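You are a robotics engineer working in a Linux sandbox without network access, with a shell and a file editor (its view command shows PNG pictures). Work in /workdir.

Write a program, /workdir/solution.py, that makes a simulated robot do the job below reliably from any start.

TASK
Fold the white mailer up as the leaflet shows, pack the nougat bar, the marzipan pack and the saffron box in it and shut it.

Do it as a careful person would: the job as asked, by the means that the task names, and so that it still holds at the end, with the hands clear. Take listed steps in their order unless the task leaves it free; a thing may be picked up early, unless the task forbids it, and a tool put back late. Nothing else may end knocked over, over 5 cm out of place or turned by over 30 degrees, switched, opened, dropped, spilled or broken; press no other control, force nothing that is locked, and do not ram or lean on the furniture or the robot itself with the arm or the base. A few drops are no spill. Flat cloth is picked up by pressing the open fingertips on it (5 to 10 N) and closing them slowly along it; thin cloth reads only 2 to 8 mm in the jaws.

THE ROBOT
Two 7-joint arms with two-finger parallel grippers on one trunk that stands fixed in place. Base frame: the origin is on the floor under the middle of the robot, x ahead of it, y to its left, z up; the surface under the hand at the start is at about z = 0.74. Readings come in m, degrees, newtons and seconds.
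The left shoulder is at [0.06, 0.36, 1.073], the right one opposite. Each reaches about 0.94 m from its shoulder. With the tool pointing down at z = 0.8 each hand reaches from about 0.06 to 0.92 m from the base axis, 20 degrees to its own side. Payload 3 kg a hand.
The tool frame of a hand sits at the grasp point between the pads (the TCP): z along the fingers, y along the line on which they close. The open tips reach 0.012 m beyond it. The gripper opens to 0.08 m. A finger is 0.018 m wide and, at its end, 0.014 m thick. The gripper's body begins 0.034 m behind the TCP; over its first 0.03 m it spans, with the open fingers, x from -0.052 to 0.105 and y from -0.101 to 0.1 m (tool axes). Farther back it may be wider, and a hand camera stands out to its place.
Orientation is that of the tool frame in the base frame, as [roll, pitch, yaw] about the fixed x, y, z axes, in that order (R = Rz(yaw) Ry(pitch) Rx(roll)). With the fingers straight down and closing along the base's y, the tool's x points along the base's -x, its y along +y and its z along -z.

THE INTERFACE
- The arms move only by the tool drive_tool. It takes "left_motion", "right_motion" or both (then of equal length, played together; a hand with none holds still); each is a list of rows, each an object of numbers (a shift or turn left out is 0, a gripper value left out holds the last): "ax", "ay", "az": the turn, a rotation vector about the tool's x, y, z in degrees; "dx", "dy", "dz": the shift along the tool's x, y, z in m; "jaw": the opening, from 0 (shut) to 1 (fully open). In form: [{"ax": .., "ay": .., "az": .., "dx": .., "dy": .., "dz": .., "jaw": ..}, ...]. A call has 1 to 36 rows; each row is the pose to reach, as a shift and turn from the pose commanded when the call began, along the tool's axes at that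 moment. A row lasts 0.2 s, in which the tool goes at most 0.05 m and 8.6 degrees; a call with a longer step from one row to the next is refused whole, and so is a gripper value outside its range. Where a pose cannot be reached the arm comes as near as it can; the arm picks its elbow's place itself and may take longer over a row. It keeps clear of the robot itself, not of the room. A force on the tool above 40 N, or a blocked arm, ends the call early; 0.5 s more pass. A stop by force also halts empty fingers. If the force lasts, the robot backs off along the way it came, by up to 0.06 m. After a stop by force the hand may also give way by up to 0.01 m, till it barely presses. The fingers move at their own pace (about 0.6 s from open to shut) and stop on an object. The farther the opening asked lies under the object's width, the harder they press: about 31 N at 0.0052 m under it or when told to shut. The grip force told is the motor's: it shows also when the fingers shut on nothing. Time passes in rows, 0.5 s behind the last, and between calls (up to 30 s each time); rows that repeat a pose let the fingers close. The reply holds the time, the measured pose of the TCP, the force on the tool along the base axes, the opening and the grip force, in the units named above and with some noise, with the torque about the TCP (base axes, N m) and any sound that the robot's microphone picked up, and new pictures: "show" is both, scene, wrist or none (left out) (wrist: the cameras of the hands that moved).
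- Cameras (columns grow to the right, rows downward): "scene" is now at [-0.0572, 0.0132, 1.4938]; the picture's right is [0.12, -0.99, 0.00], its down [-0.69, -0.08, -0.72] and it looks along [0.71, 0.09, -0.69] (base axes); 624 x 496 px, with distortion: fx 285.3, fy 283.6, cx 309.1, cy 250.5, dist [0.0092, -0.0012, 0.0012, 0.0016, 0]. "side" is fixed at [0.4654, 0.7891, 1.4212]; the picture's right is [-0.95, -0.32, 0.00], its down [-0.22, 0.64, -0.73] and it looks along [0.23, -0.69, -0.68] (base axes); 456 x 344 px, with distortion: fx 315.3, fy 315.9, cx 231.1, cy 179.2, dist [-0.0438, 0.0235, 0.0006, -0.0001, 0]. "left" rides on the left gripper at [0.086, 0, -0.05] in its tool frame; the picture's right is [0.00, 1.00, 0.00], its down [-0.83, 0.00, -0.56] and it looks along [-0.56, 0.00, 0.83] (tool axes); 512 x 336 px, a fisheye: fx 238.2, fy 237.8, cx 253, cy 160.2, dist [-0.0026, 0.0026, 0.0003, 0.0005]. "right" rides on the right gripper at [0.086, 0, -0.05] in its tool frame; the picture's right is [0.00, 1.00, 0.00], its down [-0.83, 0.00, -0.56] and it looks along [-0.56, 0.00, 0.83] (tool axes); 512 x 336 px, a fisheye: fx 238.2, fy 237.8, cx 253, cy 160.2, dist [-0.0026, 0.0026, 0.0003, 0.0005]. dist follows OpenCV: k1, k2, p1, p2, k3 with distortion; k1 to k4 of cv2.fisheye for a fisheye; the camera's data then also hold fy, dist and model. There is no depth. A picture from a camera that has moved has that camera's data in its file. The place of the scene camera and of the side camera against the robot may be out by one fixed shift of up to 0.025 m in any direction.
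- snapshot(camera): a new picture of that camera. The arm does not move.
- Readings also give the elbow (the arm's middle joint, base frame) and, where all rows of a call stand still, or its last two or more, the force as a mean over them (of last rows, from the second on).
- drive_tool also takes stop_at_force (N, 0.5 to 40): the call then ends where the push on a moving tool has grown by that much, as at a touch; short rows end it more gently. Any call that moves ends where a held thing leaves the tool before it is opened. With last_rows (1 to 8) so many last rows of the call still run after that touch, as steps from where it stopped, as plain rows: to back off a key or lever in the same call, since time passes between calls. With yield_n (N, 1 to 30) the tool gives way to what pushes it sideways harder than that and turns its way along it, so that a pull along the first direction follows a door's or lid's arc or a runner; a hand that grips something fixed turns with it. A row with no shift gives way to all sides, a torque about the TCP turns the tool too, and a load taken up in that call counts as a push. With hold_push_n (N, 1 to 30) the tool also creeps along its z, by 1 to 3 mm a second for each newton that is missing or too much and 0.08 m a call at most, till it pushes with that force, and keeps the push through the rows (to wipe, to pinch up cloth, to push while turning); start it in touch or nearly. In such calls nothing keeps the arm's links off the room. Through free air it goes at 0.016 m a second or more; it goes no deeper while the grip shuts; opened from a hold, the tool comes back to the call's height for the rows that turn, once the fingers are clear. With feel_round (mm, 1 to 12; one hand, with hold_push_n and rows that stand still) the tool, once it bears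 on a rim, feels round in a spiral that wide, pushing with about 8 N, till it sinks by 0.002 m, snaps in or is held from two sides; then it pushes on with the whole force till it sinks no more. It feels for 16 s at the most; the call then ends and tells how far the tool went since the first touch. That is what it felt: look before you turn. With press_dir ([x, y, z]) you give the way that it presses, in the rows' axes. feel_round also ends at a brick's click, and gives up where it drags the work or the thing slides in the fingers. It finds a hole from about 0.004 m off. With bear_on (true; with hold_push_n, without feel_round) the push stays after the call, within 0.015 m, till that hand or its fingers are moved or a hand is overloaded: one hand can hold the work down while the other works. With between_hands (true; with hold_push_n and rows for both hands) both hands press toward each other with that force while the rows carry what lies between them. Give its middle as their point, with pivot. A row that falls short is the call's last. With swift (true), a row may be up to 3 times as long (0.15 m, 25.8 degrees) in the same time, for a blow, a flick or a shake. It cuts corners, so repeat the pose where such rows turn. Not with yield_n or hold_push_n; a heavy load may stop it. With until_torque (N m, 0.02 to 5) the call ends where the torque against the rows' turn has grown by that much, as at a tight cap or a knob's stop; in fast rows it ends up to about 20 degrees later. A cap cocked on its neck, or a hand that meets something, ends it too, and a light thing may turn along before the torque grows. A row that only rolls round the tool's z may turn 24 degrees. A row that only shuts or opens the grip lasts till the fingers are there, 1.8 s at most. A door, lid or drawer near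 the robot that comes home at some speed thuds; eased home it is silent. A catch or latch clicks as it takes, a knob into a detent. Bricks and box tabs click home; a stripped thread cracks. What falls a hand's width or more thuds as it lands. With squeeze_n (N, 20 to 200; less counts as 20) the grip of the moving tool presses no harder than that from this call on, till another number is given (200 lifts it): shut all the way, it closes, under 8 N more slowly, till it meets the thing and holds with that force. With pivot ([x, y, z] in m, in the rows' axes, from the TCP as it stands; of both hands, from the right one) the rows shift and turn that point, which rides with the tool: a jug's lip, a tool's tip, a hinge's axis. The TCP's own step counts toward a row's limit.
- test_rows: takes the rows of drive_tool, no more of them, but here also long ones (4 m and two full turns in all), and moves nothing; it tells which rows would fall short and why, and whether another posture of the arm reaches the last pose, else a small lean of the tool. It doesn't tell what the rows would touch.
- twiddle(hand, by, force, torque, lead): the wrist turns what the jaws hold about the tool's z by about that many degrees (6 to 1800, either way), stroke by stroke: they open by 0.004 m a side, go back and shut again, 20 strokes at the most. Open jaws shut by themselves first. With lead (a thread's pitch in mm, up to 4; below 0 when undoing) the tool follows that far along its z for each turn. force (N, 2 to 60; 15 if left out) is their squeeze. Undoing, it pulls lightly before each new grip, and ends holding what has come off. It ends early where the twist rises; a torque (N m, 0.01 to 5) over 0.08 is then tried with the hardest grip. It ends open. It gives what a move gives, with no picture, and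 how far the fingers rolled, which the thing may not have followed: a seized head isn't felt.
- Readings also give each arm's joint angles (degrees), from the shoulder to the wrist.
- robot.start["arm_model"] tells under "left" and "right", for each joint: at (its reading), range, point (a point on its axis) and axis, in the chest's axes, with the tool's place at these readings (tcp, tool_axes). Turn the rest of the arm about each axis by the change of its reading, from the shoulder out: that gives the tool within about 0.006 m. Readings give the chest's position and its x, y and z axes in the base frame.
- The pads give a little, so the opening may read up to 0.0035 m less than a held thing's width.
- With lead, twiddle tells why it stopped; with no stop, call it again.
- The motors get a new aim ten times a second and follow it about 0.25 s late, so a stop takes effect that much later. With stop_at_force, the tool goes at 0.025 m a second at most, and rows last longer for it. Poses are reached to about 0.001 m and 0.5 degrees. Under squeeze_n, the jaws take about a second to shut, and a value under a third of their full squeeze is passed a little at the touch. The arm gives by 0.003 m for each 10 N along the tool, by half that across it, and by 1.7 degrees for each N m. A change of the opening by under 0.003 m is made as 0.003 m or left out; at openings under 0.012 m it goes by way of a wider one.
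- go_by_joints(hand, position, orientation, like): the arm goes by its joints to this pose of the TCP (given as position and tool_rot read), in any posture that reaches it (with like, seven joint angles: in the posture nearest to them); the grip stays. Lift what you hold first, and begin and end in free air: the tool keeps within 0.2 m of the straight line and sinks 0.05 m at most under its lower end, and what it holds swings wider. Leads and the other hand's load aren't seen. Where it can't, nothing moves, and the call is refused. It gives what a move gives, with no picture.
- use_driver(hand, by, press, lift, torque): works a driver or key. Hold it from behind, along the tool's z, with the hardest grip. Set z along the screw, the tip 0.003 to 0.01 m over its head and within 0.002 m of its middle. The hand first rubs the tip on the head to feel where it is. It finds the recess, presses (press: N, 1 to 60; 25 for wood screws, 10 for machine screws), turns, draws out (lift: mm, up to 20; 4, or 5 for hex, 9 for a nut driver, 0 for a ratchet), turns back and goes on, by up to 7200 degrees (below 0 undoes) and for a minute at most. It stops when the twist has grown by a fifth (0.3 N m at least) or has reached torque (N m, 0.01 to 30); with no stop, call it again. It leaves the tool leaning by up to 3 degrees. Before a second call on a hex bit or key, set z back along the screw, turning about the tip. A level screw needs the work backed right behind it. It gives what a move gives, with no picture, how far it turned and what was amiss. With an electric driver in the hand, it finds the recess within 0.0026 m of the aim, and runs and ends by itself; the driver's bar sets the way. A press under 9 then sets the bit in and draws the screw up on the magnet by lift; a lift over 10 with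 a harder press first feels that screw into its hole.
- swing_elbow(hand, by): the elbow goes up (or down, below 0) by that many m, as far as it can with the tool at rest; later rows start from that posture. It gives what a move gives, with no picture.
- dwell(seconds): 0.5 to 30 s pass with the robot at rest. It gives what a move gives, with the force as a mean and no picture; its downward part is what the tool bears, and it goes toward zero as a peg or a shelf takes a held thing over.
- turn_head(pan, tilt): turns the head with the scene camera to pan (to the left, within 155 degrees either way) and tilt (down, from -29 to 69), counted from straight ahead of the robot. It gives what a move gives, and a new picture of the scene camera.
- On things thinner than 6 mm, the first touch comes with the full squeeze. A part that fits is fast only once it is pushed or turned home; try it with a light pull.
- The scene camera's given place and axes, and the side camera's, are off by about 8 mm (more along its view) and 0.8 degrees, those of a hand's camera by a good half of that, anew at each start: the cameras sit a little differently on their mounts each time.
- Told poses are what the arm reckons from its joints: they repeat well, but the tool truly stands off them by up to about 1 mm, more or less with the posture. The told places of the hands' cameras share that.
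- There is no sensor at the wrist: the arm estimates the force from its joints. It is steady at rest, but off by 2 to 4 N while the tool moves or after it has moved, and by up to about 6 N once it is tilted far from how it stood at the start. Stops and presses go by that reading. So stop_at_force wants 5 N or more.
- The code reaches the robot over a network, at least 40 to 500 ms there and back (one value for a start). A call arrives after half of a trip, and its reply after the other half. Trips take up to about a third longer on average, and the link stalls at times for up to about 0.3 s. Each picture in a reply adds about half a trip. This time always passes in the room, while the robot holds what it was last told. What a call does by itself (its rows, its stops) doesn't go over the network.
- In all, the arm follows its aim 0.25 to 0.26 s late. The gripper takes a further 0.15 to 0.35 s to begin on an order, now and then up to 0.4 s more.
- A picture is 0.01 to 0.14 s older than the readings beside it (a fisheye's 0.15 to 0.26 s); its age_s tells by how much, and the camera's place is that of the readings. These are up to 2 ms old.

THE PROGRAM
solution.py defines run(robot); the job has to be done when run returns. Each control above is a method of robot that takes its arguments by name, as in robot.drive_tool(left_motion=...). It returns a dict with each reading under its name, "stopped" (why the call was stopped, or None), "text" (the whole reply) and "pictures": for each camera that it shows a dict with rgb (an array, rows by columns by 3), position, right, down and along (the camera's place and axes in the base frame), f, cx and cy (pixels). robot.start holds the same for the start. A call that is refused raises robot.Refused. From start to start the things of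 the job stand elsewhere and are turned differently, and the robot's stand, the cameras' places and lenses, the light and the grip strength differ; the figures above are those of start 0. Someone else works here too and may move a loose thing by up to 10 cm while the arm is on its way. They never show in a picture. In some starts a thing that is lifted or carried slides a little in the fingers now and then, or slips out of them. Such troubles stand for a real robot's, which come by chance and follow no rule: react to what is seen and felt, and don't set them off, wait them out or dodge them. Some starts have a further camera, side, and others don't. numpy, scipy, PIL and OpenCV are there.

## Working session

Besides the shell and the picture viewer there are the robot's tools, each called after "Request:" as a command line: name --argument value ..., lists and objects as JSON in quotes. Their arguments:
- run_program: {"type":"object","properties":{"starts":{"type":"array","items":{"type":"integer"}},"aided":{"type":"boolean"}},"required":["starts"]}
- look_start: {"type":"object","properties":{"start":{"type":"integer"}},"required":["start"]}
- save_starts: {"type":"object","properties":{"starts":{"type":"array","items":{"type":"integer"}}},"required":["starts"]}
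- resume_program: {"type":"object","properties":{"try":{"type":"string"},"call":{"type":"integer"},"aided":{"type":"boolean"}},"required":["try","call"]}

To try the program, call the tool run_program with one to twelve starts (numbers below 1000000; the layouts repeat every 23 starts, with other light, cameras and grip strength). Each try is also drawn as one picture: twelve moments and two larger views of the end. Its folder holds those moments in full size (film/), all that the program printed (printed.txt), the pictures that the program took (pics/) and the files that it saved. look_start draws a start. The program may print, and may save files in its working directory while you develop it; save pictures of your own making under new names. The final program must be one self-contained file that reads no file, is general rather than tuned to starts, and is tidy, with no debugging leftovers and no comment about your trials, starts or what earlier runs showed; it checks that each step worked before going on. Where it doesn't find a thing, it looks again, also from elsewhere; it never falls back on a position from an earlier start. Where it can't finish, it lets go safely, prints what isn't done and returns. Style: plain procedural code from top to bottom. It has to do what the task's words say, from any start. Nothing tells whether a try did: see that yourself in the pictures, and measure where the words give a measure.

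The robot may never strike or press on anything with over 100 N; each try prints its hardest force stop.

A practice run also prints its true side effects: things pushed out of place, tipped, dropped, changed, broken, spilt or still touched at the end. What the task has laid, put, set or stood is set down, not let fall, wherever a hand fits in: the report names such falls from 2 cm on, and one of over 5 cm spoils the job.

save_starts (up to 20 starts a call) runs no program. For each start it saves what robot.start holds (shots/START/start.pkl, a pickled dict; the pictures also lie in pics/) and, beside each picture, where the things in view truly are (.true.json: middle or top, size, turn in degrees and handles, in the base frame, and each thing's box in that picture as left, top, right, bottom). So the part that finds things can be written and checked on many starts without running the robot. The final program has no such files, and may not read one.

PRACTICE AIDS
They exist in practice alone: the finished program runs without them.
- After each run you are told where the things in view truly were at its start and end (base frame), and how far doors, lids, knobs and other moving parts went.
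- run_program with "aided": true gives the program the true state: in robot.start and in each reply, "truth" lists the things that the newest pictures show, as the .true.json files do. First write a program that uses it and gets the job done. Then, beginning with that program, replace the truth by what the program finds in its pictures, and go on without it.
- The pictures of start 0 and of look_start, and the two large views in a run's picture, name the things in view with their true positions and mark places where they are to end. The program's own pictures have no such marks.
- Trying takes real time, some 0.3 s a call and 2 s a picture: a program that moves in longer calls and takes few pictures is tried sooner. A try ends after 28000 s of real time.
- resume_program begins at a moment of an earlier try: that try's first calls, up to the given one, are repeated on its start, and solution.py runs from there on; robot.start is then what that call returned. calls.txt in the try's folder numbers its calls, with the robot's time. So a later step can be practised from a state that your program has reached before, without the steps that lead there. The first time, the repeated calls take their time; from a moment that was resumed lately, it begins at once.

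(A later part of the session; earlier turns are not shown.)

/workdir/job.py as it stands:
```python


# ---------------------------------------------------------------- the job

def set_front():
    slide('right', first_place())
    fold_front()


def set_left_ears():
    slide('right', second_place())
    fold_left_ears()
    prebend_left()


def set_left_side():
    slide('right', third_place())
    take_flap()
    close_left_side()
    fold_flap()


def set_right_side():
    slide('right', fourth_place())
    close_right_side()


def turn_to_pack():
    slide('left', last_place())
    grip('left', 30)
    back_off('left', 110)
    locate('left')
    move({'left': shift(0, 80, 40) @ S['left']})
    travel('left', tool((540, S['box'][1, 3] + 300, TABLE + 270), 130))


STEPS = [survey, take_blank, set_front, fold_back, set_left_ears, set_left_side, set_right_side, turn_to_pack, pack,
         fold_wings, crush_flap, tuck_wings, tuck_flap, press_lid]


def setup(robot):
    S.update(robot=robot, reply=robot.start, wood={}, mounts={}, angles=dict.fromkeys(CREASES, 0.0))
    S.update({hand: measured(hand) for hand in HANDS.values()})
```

```bash
cd /workdir; ls; wc -l lib.py see.py plan.py steps.py close.py job.py dev.py; cat mk; cat lib.py
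```

```text
base.py
close.py
col.py
cs.py
dev.py
g0.py
geo.py
ik.py
job.py
k.py
k1.py
k2.py
k3.py
lay.py
lib.py
lib081.py
m.png
m2.png
m_left.png
m_scene.png
mk
mont.py
p1.py
p2.py
p3.py
pics
plan.py
rect.py
runs
see.py
shots
solution.py
start0
steps.py
steps081.py
steps082.py
summ.py
t.py
t038.py
t041.py
t042.py
t043.py
t045.py
top.py
v1.py
  254 lib.py
  244 see.py
  114 plan.py
  399 steps.py
  216 close.py
   43 job.py
  107 dev.py
 1377 total
#!/usr/bin/env python3
# mk "play args" [RUN step]
import sys,glob,pickle,ast,zlib
a=sys.argv[1:]; s=''.join(open('/workdir/'+f).read() for f in('lib.py','see.py','plan.py','steps.py','close.py','job.py','dev.py'))
args=a[0] if a else ''
if len(a)>2:
    f=glob.glob('/workdir/runs/%s*/mark_%s.pkl'%(a[1],a[2]))[0]; b=open(f,'rb').read()
    s+='\nSAVED=%r\n'%zlib.compress(b); print(f.split('/')[3],'call',pickle.loads(b)['D']['calls']); args='%r,'%a[2]+args
s+='def run(robot): play(robot,%s)\n'%args if args else 'def run(robot): play(robot)\n'
ast.parse(s); open('/workdir/solution.py','w').write(s)
"""Fold the mailer, pack the three goods and shut it. Lengths are in mm, angles in degrees."""
import re

import numpy as np
import cv2
from scipy import ndimage
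from scipy.spatial.transform import Rotation

TABLE = 740.0
TIP = 12.0
X, Y, Z = np.eye(3)
CELL = 5.0
GRID = np.stack(np.broadcast_arrays(*np.mgrid[150:1150:CELL, -750:900:CELL], TABLE), -1)
S = {}


class Trouble(Exception):
    """A step did not go as planned."""


# ---------------------------------------------------------------- geometry

def sin(a):
    return np.sin(np.radians(a))


def cos(a):
    return np.cos(np.radians(a))


def shift(x, y=0.0, z=0.0):
    T = np.eye(4)
    T[:3, 3] = x if np.ndim(x) else (x, y, z)
    return T


def turn(axis, angle, about=(0, 0, 0)):
    x, y, z = axis
    K = np.array([[0, -z, y], [z, 0, -x], [-y, x, 0]], float)
    T = np.eye(4)
    T[:3, :3] += sin(angle) * K + (1 - cos(angle)) * K @ K
    T[:3, 3] = about - T[:3, :3] @ about
    return T


def inv(T):
    return np.linalg.inv(T)


def apply(T, points):
    return np.asarray(points, float) @ T[:3, :3].T + T[:3, 3]


def rotvec(T):
    return Rotation.from_matrix(T[:3, :3]).as_rotvec(degrees=True)


def from_rotvec(vector, place=(0, 0, 0)):
    T = shift(np.array(place, float))
    T[:3, :3] = Rotation.from_rotvec(vector, degrees=True).as_matrix()
    return T


def between(A, B, t):
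    D = inv(A) @ B
    return A @ from_rotvec(rotvec(D) * t, D[:3, 3] * t)


def heading(T):
    return np.degrees(np.arctan2(T[1, 0], T[0, 0]))


def level(place, yaw):
    """A frame that lies on the table."""
    return shift(place[0], place[1], TABLE) @ turn(Z, yaw)


def tool(place, camera, lean=0.0, toward=0.0, contact=(0, 0, 0)):
    """Pose of the fingertips, pointing down.

    camera is the azimuth of the camera's side; the hand leans toward another azimuth.
    contact is the point of the fingers (tool axes, from the tips) that comes to place.
    """
    lean_axis = (-sin(toward), cos(toward), 0)
    return (shift(np.array(place, float)) @ turn(lean_axis, lean) @ turn(Z, camera) @ turn(X, 180)
            @ shift(-np.array(contact, float)))


# ---------------------------------------------------------------- the blank
# Flat coordinates: x to the right, y toward the lid, z up, origin under the middle of the floor.

CARD = 3.0
PANELS = {
    'floor': (None, None, None, [(-98.2, -56.5), (98.2, -56.5), (98.2, 56.5), (-98.2, 56.5)]),
    'front': ('floor', (0, -56.5), -X, [(-94.8, -56.5), (-94.8, -123.5), (-10, -123.5), (-7, -116.5), (0, -113.5),
                                        (7, -116.5), (10, -123.5), (94.8, -123.5), (94.8, -56.5)]),
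    'back': ('floor', (0, 56.5), X, [(-94.8, 56.5), (94.8, 56.5), (94.8, 123.5), (-94.8, 123.5)]),
    'lid': ('back', (0, 123.5), X, [(-87, 123.5), (87, 123.5), (87, 233), (-87, 233)]),
    'flap': ('lid', (0, 233), X, [(-82.5, 233), (82.5, 233), (82.5, 276), (80, 285), (73.5, 291.5), (64.5, 294),
                                  (-64.5, 294), (-73.5, 291.5), (-80, 285), (-82.5, 276)]),
}
for side in (-1, 1):
    for name, parent, hinge, outline in (
            ('front ear', 'front', 94.8, [(94.8, -59.5), (94.8, -121), (123, -120), (147, -106), (147, -59.5)]),
            ('back ear', 'back', 94.8, [(94.8, 59.5), (147, 59.5), (147, 106), (123, 120), (94.8, 121)]),
            ('outer', 'floor', 98.2, [(98.2, -58), (165.3, -58), (165.3, 58), (98.2, 58)]),
            ('top', ('outer', side), 165.3, [(165.3, -54), (172, -54), (172, 54), (165.3, 54)]),
            ('inner', ('top', side), 172, [(172, -54), (236, -51), (236, 51), (172, 54)]),
            ('wing', 'lid', 87, [(87, 125), (100, 127), (115, 136), (130, 150), (145, 172), (145, 206), (87, 226)])):
        PANELS[name, side] = (parent, (side * hinge, 0), -side * Y, [(side * x, y) for x, y in outline][::side])
CREASES = [name for name in PANELS if name != 'floor']


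def crease(name, angle):
    """The motion of a panel that folds by angle, in flat coordinates."""
    _, hinge, axis, _ = PANELS[name]
    return turn(axis, angle, (hinge[0], hinge[1], CARD / 2))


def panel_frames(floor, angles):
    frames = {'floor': floor}
    for name in CREASES:
        frames[name] = frames[PANELS[name][0]] @ crease(name, angles[name])
    return frames


# ---------------------------------------------------------------- moving

HANDS = {-1: 'left', 1: 'right'}
SHOULDERS = {'left': np.array([60, 360, 1073.0]), 'right': np.array([60, -360, 1073.0])}


def measured(hand):
    reply = S['reply']
    T = shift(np.array(reply[hand + '_position']) * 1000)
    T[:3, :3] = Rotation.from_euler('xyz', reply[hand + '_tool_rot'], degrees=True).as_matrix()
    return T @ shift(0, 0, TIP)


def opening(hand):
    return S['reply'][hand + '_grip_width'] * 1000


def row(start, goal, jaw):
    D = shift(0, 0, TIP) @ inv(start) @ goal @ shift(0, 0, -TIP)
    values = dict(zip(('dx', 'dy', 'dz', 'ax', 'ay', 'az'), map(float, np.r_[D[:3, 3] / 1000, rotvec(D)])))
    if jaw is not None:
        values['jaw'] = float(np.clip(jaw / 80, 0, 1))
    return values


def move(paths, jaw=None, step=40.0, twist=8.0, watch=False, **options):
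    """Take the fingertips of one or both hands through their poses; True if a touch ended it."""
    paths = {hand: path if isinstance(path, list) else [path] for hand, path in paths.items()}
    poses = {hand: [S[hand]] for hand in paths}
    for k in range(max(map(len, paths.values()))):
        legs = {hand: (poses[hand][-1], path[min(k, len(path) - 1)]) for hand, path in paths.items()}
        count = int(np.ceil(max(max(np.linalg.norm(B[:3, 3] - A[:3, 3]) / step,
                                    np.linalg.norm(rotvec(inv(A) @ B)) / twist, 0.5) for A, B in legs.values())))
        for hand, (A, B) in legs.items():
            poses[hand] += [between(A, B, (i + 1) / count) for i in range(count)]
    done = 1
    while done < len(poses[hand]):
        part = {hand: poses[hand][done:done + 36] for hand in poses}
        rows = {hand + '_motion': [row(S[hand], T, (jaw or {}).get(hand)) for T in part[hand]] for hand in part}
        reply = S['reply'] = S['robot'].drive_tool(**rows, **options)
        stop = reply['stopped'] or ''
        short = [line for line in reply['text'].split('\n') if 'out of reach' in line]
        for name in HANDS.values():
            if name + ' hand' in stop or (name in part and (stop or short)):
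                S[name] = measured(name)
            elif name in part:
                S[name] = part[name][-1]
        if 'left the tool' in stop and not watch:
            done += int(re.search(r'row (\d+)', stop)[1]) - 1
        elif short or (stop and 'stop_at_force' not in options):
            raise Trouble(short[0] if short else stop)
        elif stop:
            return True
        else:
            done += 36
    return False


def work(paths, **options):
    """Like move, with the poses in the box's frame."""
    return move({hand: list(S['box'] @ np.reshape(path, (-1, 4, 4))) for hand, path in paths.items()}, **options)


def local(hand):
    """The pose that the hand was sent to, in the box's frame."""
    return inv(S['box']) @ S[hand]


def grip(hand, width, **options):
    move({hand: [S[hand]] * 2}, jaw={hand: width}, **options)


def holds_card(hand):
    return 1.2 < opening(hand) < 6


def back_off(hand, distance):
    move({hand: S[hand] @ shift(0, 0, -distance)})


def swing(goals, height=None, **options):
    """Move through free air, each wrist turning the way round that its range allows; at that height, if given."""
    paths = {}
    for hand, goal in goals.items():
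        start, end = [T if height is None else shift(0, 0, max(TABLE + height - T[2, 3], 0)) @ T for T in (S[hand], goal)]
        limit = -80 if hand == 'left' else 80
        angle = (heading(end) - limit) % 360 - (heading(start) - limit) % 360
        turned = turn(Z, angle, start[:3, 3]) @ start
        between_poses = [(t, between(turned, end, t)) for t in (1 / 3, 2 / 3, 1)]
        paths[hand] = [start] + [turn(Z, angle * (t - 1), T[:3, 3]) @ T for t, T in between_poses] + [goal]
    move(paths, **options)
    S.update({hand: measured(hand) for hand in goals})


def travel(hand, goal):
    """Go through free air by the joints, ending with the elbow up."""
    tcp = goal @ shift(0, 0, -TIP)
    S['reply'] = S['robot'].go_by_joints(
        hand=hand, position=(tcp[:3, 3] / 1000).tolist(), like=[0, 15, 0, 120, 0, 55, 0],
        orientation=Rotation.from_matrix(tcp[:3, :3]).as_euler('xyz', degrees=True).tolist())
    S[hand] = measured(hand)


def park(hand):
    side = 1 if hand == 'right' else -1
    swing({hand: tool((520, -side * max(400 - side * S['box'][1, 3], 330), TABLE + 280), 180)}, 220)


def bear_on(hand, force):
    """Press straight down from just above, and keep pressing until the hand next moves."""
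    move({hand: [S[hand]] * 12}, hold_push_n=force, bear_on=True, press_dir=(-S[hand][2, :3]).tolist())
    S[hand] = measured(hand)


def lift_off(hand, height):
    move({hand: shift(0, 0, height) @ S[hand]})
    S[hand] = measured(hand)


def legs(a, b, step):
    a, b = np.array(a, float), np.array(b, float)
    count = int(np.abs(b - a).max() // step) + 1
    return [a + (b - a) * (i + 1) / count for i in range(count)]


def route(stages, step):
    """Values that lead from each stage to the next in small steps."""
    return [values for a, b in zip(stages, stages[1:]) for values in legs(a, b, step)]
```

```bash
cd /workdir; cat see.py plan.py
```

```text
# ---------------------------------------------------------------- pictures

def picture(camera, data=None):
    """A camera's pose, lens and colours. tint holds log(R/G) and log(G/B), counted from the table's wood."""
    data = data or S['robot'].snapshot(camera=camera)['pictures'][camera]
    pose = shift(np.array(data['position']) * 1000)
    pose[:3, :3] = np.array([data['right'], data['down'], data['along']]).T
    logs = np.log(cv2.GaussianBlur(data['rgb'].astype(np.float32), (0, 0), 0.8) + 6)
    if camera in HANDS.values():
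        rows, columns = np.indices(logs.shape[:2])
        across, down = np.abs(columns - data['cx']), rows - data['cy']
        logs[(down > 125 - across ** 2 / 1100) | (down > 52) & (across < 60 + opening(camera) * 1.2 + (down - 52) * 0.6)
             | (np.hypot(across, down) > 245)] = np.nan
    view = dict(data, camera=camera, pose=pose, light=logs[..., 1], tint=logs[..., :2] - logs[..., 1:])
    if camera not in S['wood']:
        tints = sample(view, 'tint', GRID[50:140, 70:270]).reshape(-1, 2)
        S['wood'][camera] = np.median(tints[np.abs(tints.sum(1) - 0.75) < 0.25], axis=0)
    view['tint'] -= S['wood'][camera]
    view['card'] = np.clip(-view['tint'].sum(2) / 0.5, -0.1, 1)
    return view


def lens_pose(view, mounts=None):
    return view['pose'] @ (mounts or S['mounts']).get(view['camera'], np.eye(4))


def project(view, points, mounts=None):
    x, y, z = np.moveaxis(apply(inv(lens_pose(view, mounts)), points), -1, 0)
    k, off = view['dist'], np.hypot(x, y) + 1e-9
    if view.get('model') == 'fisheye':
        r = np.arctan2(off, z)
        r = r * (1 + k[0] * r ** 2 + k[1] * r ** 4 + k[2] * r ** 6 + k[3] * r ** 8)
    else:
        r = np.minimum(off / np.maximum(z, 1), 2)
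        r = r * (1 + k[0] * r ** 2 + k[1] * r ** 4)
    return np.stack([view['cx'] + view['f'] * r * x / off, view['cy'] + view['fy'] * r * y / off], -1)


def lookup(image, pixels):
    if image.ndim == 3:
        return np.stack([lookup(image[..., k], pixels) for k in range(image.shape[2])], -1)
    return ndimage.map_coordinates(image, [pixels[..., 1], pixels[..., 0]], order=1, cval=np.nan)


def sample(view, layer, points):
    return lookup(view[layer], project(view, points))


def colour_seen(views, points, tint, within):
    """In how many of the views the points have that colour."""
    return sum(np.linalg.norm(sample(view, 'tint', points) - tint, axis=-1) < within for view in views)


def best_match(evidence, outlines, yaws, cell, rim):
    """Score, cell and yaw at which the outlines best cover high evidence and are ringed by low."""
    half = int((np.linalg.norm(np.vstack(outlines), axis=1).max() + rim) / cell) + 2
    best = (-np.inf,)
    for yaw in yaws:
        inside = np.zeros((2 * half + 1,) * 2, np.uint8)
        for outline in outlines:
            corners = np.array(outline) @ turn(Z, yaw)[:2, :2].T / cell + half
            cv2.fillPoly(inside, [np.round(corners[:, ::-1] * 16).astype(np.int32)], 1, shift=4)
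        ring = (cv2.distanceTransform(1 - inside, cv2.DIST_L2, 3) * cell <= rim) & (inside == 0)
        scores = cv2.filter2D(evidence.astype(np.float32), -1, inside / inside.sum() - ring / ring.sum(),
                              borderType=cv2.BORDER_CONSTANT)
        index = np.unravel_index(scores.argmax(), scores.shape)
        best = max(best, (scores[index], index, yaw))
    return best


# ---------------------------------------------------------------- finding the mailer

def panel_map():
    """The number of the panel at each mm of the flat blank, from (-300, -300) on."""
    labels = np.full((600, 600), -1, np.int16)
    for k, panel in enumerate(PANELS.values()):
        cv2.fillPoly(labels, [np.round((np.array(panel[3])[:, ::-1] + 300) * 16).astype(np.int32)], k, shift=4)
    return labels


def edge_table():
    """Points along all outlines: panel number, place, outward direction, and whether the edge is a cut."""
    table = []
    for k, (name, (_, _, _, outline)) in enumerate(PANELS.items()):
        hinges = [PANELS[other] for other in CREASES if name in (other, PANELS[other][0])]
        corners = np.array(outline, float)
        for a, b in zip(corners, np.roll(corners, -1, 0)):
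            length = np.linalg.norm(b - a)
            out = np.array([b[1] - a[1], a[0] - b[0]]) / length
            cut = not any(abs(out @ axis[:2]) < 1e-6 and abs(out @ (a - hinge)) < 0.1 for _, hinge, axis, _ in hinges)
            table += [(k, *(a + (b - a) * t / length), *out, cut) for t in np.arange(4, length - 3, 6)]
    table = np.array(table)
    return table[:, 0].astype(int), table[:, 1:3], table[:, 3:5], table[:, 5] > 0


PANEL_MAP = panel_map()
EDGE_PANEL, EDGE_PLACE, EDGE_OUT, EDGE_CUT = edge_table()


def stacked_frames(box, angles):
    return np.array(list(panel_frames(box, angles).values()))


def on_edges(frames, chosen, face, out=0.0):
    """Where the chosen edge points are, on the given faces and so far outside their outlines."""
    flat = np.c_[EDGE_PLACE[chosen] + out * EDGE_OUT[chosen], face, np.ones(len(chosen))]
    return np.einsum('nij,nj->ni', frames[EDGE_PANEL[chosen], :3], flat)


def meets_card(frames, eye, points, reach):
    """Whether the rays from the eye through the points meet a panel, within reach times their length."""
    met = np.zeros(len(points), bool)
    for k, back in enumerate(inv(frames)):
        start = apply(back, eye)
        rays = apply(back, points) - start
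        t = (CARD / 2 - start[2]) / (rays[:, 2] + 1e-9)
        i, j = np.clip(start[:2] + t[:, None] * rays[:, :2] + 300.5, 0, 599).astype(int).T
        met |= (PANEL_MAP[i, j] == k) & (t > 0) & (t < reach)
    return met


def visible_edges(view, frames):
    """The edge points at which this view should show card against wood or against a brown cut face."""
    eye = lens_pose(view)[:3, 3]
    chosen = np.arange(len(EDGE_PANEL))
    sight = (inv(frames) @ np.r_[eye, 1])[EDGE_PANEL, :3] - np.c_[EDGE_PLACE, np.full(len(chosen), CARD / 2)]
    face = CARD * (sight[:, 2] > 0)
    places = [on_edges(frames, chosen, face, out) for out in (-3, 0, 3)]
    pixels = [project(view, points) for points in places]
    cut_width = EDGE_CUT * (sight[:, :2] * EDGE_OUT).sum(1) / (sight ** 2).sum(1) * CARD * view['f']
    good = ((np.linalg.norm(pixels[1] - pixels[0], axis=1) > 0.6) & np.isfinite(lookup(view['card'], pixels[1]))
            & (np.abs(sight[:, 2]) > 0.2 * np.linalg.norm(sight, axis=1))
            & ~meets_card(frames, eye, places[0], 1) & ~meets_card(frames, eye, places[2], 1)
            & ((cut_width > 2) | ~meets_card(frames, eye, places[2], np.inf)))
    return chosen[good], face[good]


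def edge_steps(view, frames, span):
    """Near each visible edge point, where the card ends in the picture and how clearly."""
    chosen, face = visible_edges(view, frames)
    points = on_edges(frames, chosen, face)
    outward = on_edges(frames, chosen, face, 1) - points
    along = np.cross(outward, frames[EDGE_PANEL[chosen], :3, 2])
    pixels = project(view, points)
    normal = (project(view, points + along) - pixels)[:, ::-1] * (1, -1)
    normal *= (np.sign((normal * (project(view, points + outward) - pixels)).sum(1)) / np.linalg.norm(normal, axis=1))[:, None]
    offsets = np.arange(-span - 2, span + 2.1, 0.5)
    profile = lookup(view['card'], pixels[:, None] + offsets[:, None] * normal[:, None])
    drop = np.nan_to_num(sum(profile[:, k:k - 8] - profile[:, 8 - k:len(offsets) - k] for k in (0, 1, 2)) / 3)
    peak = (drop * (1 - 0.4 * (offsets[4:-4] / span) ** 2)).argmax(1)
    weights = np.maximum(drop - 0.6 * drop[np.arange(len(peak)), peak, None], 0)
    weights *= np.abs(np.arange(drop.shape[1]) - peak[:, None]) <= 4
    found = (weights @ offsets[4:-4]) / (weights.sum(1) + 1e-9)
    return chosen, face, normal, pixels + found[:, None] * normal, drop[np.arange(len(peak)), peak] > 0.14


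def fit_mailer(views, spans=(14, 10, 7, 5, 4, 3, 3), loose=0.3, calibrate=False):
    """Fit the box's pose and its creases (and the cameras' mounts) to the edges. Gives the share that fits."""
    box, angles = S['box'], dict(S['angles'])
    spread = [30, 30, loose, loose, loose, 15] + [6 if angles[name] else 1.5 * (not calibrate) + 0.01 for name in CREASES]
    spread = np.array(spread + [5, 5, 5, 0.6, 0.6, 0.6] * 2 * calibrate)

    def model(values):
        mounts = {hand: from_rotvec(v[3:], v[:3]) for hand, v in zip(HANDS.values(), values[22:].reshape(-1, 6))}
        return (box @ from_rotvec(values[3:6], values[:3]),
                {name: angles[name] + change for name, change in zip(CREASES, values[6:])}, mounts or S['mounts'])

    def misses(values):
        pose, folds, mounts = model(values)
        frames = stacked_frames(pose, folds)
        return np.concatenate([((project(view, on_edges(frames, chosen, face), mounts) - found) * normal).sum(1)
                               for view, (chosen, face, normal, found, _) in zip(views, steps)])

    values = np.zeros(len(spread))
    for span in spans:
        frames = stacked_frames(S['box'], S['angles'])
        steps = [edge_steps(view, frames, span) for view in views]
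        clear = np.concatenate([step[4] for step in steps])
        miss = misses(values)
        slopes = np.array([(misses(values + 0.01 * unit) - miss) / 0.01 for unit in np.eye(len(values))]).T
        change = np.zeros(len(values))
        for _ in range(6):
            weights = 0.2 * clear / (1 + ((miss + slopes @ change) / (span / 4)) ** 2) ** 2
            stiffness = slopes.T * weights @ slopes + np.diag(spread ** -2.0)
            change = -np.linalg.solve(stiffness, slopes.T @ (weights * miss) + values / spread ** 2)
        values += change
        S['box'], S['angles'], S['mounts'] = model(values)
    fits = clear & (np.abs(misses(values)) < 2)
    panels = EDGE_PANEL[np.concatenate([step[0] for step in steps])]
    S['shown'] = {name: (fits[panels == k].sum(), (panels == k).sum()) for k, name in enumerate(PANELS)}
    S['doubt'] = np.sqrt(np.diag(inv(stiffness)))
    return fits.sum() / max(len(fits), 60)


def find_flat_blank(views):
    wood = colour_seen(views, GRID, (0, 0), 0.11) > 0
    evidence = np.where(wood, -1, colour_seen(views, GRID, (-0.2, -0.33), 0.13) > 0)
    score, index, yaw = best_match(evidence, [panel[3] for panel in PANELS.values()], range(-180, 180, 3), CELL, 25)
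    S['box'] = level(GRID[index], yaw)
    return score


def contrast(view, frames, gap, changes=np.eye(4)[None]):
    """For each change of place, how much more like card it looks just inside the edges than just outside."""
    chosen, face = visible_edges(view, frames)
    keep = slice(None, None, 1 + len(changes) * len(chosen) // 600000)
    inside, outside = [sample(view, 'card', (on_edges(frames, chosen[keep], face[keep], out) @ changes[:, :3, :3].swapaxes(1, 2)
                                             + changes[:, None, :3, 3])) for out in (-gap, gap)]
    return np.nan_to_num(inside - outside - 0.15).sum(1) * keep.step


def search_place(views, reach, turns):
    """Move the model to the best place within reach."""
    steps = np.linspace(-reach, reach, 25 if reach > 50 else 13)
    changes = S['box'] @ np.array([shift(u, v) @ turn(Z, yaw) for u in steps for v in steps
                                   for yaw in range(-turns, turns + 1, 3)]) @ inv(S['box'])
    frames = stacked_frames(S['box'], S['angles'])
    scores = sum(contrast(view, frames, steps[1] - steps[0], changes) for view in views)
    offsets = np.linalg.norm(changes[:, :3] @ S['box'][:, 3] - S['box'][:3, 3], axis=1)
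    S['box'] = changes[np.argmax(scores * (1 - 0.2 * offsets / reach))] @ S['box']


def search_crease(views, name, low, high):
    angles = np.arange(low, high + 1, 3)
    scores = [sum(contrast(view, stacked_frames(S['box'], S['angles'] | {name: angle}), 4)[0] for view in views)
              for angle in angles]
    S['angles'][name] = float(angles[np.argmax(scores)])


def look(*hands, ranges=None):
    """Update the model from the hands' cameras; ranges gives the creases whose angles are in doubt."""
    views = [picture(hand) for hand in hands]
    box, angles = S['box'], S['angles']
    for reach, turns in ((24, 6), (120, 30)):
        S['box'], S['angles'] = box, dict(angles)
        search_place(views, reach, turns)
        for name, (low, high) in (ranges or {}).items():
            search_crease(views, name, low, high)
        if fit_mailer(views) > 0.5:
            S['box'] = level(S['box'][:2, 3], heading(S['box']))
            return True
    S['box'], S['angles'] = box, angles
    return False

# ---------------------------------------------------------------- room to work

def distance_map(blocked):
    """Distance from each cell to the blocked ones; below 0 inside them."""
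    return CELL * (ndimage.distance_transform_edt(~blocked) - ndimage.distance_transform_edt(blocked))


def largest(mask):
    labels, _ = ndimage.label(ndimage.binary_opening(mask, iterations=2))
    return labels == np.bincount(labels[labels > 0], minlength=2)[1:].argmax() + 1


def map_table(views):
    """Sort the table into free wood, the low tray, and everything else, which counts as tall."""
    i, j = np.moveaxis(np.clip(apply(inv(S['box']), GRID)[..., :2] + 300, 0, 599).astype(int), -1, 0)
    blank = ndimage.binary_dilation(PANEL_MAP[i, j] >= 0, iterations=3)
    wood = colour_seen(views, GRID, (0, 0), 0.11) > 0
    wood &= largest(wood | blank)
    rows, columns = [np.flatnonzero(count > 0.3 * count.max()) for count in (wood.sum(1), wood.sum(0))]
    top = np.zeros_like(wood)
    top[rows[0]:, columns[0]:columns[-1] + 1] = True
    green = top & ~wood & (colour_seen(views, GRID, (-0.31, -0.21), 0.07) > 0)
    tray = np.zeros(wood.shape, np.uint8)
    patch = np.argwhere(largest(ndimage.binary_closing(green, iterations=3)))
    if len(patch):
        cv2.fillConvexPoly(tray, cv2.boxPoints(cv2.minAreaRect(patch[:, ::-1])).round().astype(np.int32), 1)
    other = top & ~wood & ~blank & ~ndimage.binary_dilation(tray, iterations=3)
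    tall = ndimage.binary_opening(other, iterations=3)
    S['to_tall'], S['to_any'], S['to_edge'] = distance_map(tall), distance_map(tall | (tray > 0)), distance_map(~top)
    S['tray'] = GRID[tray > 0]


def least(name, places, points):
    """For each place of the box, the least value of a distance map under its points."""
    points = np.unique(np.round(np.reshape(points, (-1, 3))[:, :2] / 8) * 8, axis=0)
    cells = (places[:, :2, :2] @ points.T + places[:, :2, 3:] - GRID[0, 0, :2, None]) / CELL + 0.5
    i, j = [np.clip(cells[:, k].astype(int), 0, GRID.shape[k] - 1) for k in (0, 1)]
    return S[name][i, j].min(1, initial=999)


def lack(value, wanted, scale):
    return (np.maximum(wanted - value, 0) / scale) ** 2


def unit(vectors):
    return vectors / np.linalg.norm(vectors, axis=-1, keepdims=True)


def posture(hand, poses):
    """With the elbow up: the wrist's centre, its distance from the shoulder, and the three wrist joints."""
    shoulder, axis = SHOULDERS[hand], poses[..., :3, 2]
    hub = poses[..., :3, 3] - 222 * axis
    wrist = hub
    for _ in range(4):
        span = np.linalg.norm(wrist - shoulder, axis=-1, keepdims=True)
        line = (wrist - shoulder) / span
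        across = unit(np.cross(Z, line))
        droop = np.degrees(np.arccos(np.clip((span ** 2 + 392.8 ** 2 - 326.6 ** 2) / (2 * span * 392.8), -1, 1))) + 12.1
        forearm = cos(droop) * line + sin(droop) * np.cross(across, line)
        hinge = unit(np.cross(forearm, axis))
        wrist = hub - 88 * np.cross(axis, hinge)
    twist = np.arctan2((np.cross(across, hinge) * forearm).sum(-1), (across * hinge).sum(-1))
    roll = np.arctan2((poses[..., :3, 0] * hinge).sum(-1), (poses[..., :3, 1] * hinge).sum(-1))
    bend = np.arccos((forearm * axis).sum(-1))
    roll = np.degrees(roll) * -np.sign(shoulder[1])
    return wrist, span[..., 0], np.degrees(twist), np.degrees(bend), (roll + 225) % 360 - 225


def strain(hand, poses):
    """0 for poses that the arm reaches at ease; about 1 where it gets tight."""
    wrist, span, twist, bend, roll = posture(hand, poses)
    far_shoulder = np.linalg.norm(wrist - SHOULDERS[hand] * (1, -1, 1), axis=-1)
    return (lack(-span, -670, 35) + lack(-span, -705, 5) + lack(span, 350, 30) + lack(-np.abs(twist), -95, 20) + lack(bend, 25, 10)
            + lack(-bend, -150, 15) + lack(-np.abs(roll + 45), -145, 20) + lack(wrist[..., 0], 250, 30)
            + lack(far_shoulder, 320, 30))


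HAND_POINTS = np.array([(0, y, 0) for y in (-40, 0, 40)] + [(105, 0, -46), (105, 0, -85)]
                       + [(x, y, z) for x in (-31, 31) for y in (-100, -50, 0, 50, 100) for z in (-46, -112)]
                       + [(60 * cos(a), 60 * sin(a), z) for a in range(0, 360, 45) for z in (-170, -260)])


def shape(angles, pose=np.eye(4)):
    chosen = np.arange(len(EDGE_PANEL))
    return on_edges(stacked_frames(pose, dict.fromkeys(CREASES, 0) | angles), chosen, np.full(len(chosen), CARD / 2))


def trouble_at(places, hands, card, resting, proven=None):
    """How bad each place of the box is for these hand poses and card points; resting points need the table.

    Only the strain beyond that at a proven place counts.
    """
    points = np.vstack([card] + [apply(T, HAND_POINTS) for poses in hands.values() for T in poses])
    low = least('to_any', places, points[points[:, 2] < 34])
    high = np.min([least('to_tall', places, points[(points[:, 2] > z) & (points[:, 2] < z + 100)]) + 0.2 * max(z, 0)
                   for z in (-10, 90, 190)], axis=0)
    cost = (lack(low, 25, 15) + lack(low, 10, 3) + lack(high, 40, 20) + lack(high, 15, 4)
            + lack(least('to_edge', places, [(u, v, 0) for u, v in resting]), 20, 8))
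    for hand, poses in hands.items():
        borne = 0 if proven is None else strain(hand, proven @ np.array(poses))
        cost += np.maximum(strain(hand, places[:, None] @ np.array(poses)) - borne, 0).max(1)
    return cost


def best_place(liked, yaws, *needs, reach=180):
    """The place nearest to the liked one (x, y, yaw) that meets the needs."""
    steps = np.arange(-reach, reach + 1, 12)
    changes = np.array([(x, y, yaw - liked[2]) for x in steps for y in steps for yaw in yaws])
    places = np.array([level((0, 0), yaw) for yaw in yaws] * len(steps) ** 2)
    places[:, :2, 3] = changes[:, :2] + liked[:2]
    proven = level(liked, liked[2]) if len(yaws) > 1 else None
    cost = np.concatenate([trouble_at(part, *needs, proven) for part in np.array_split(places, len(yaws))])
    return places[np.argmin(cost + ((changes / (90, 120, 30)) ** 2).sum(1))]
```

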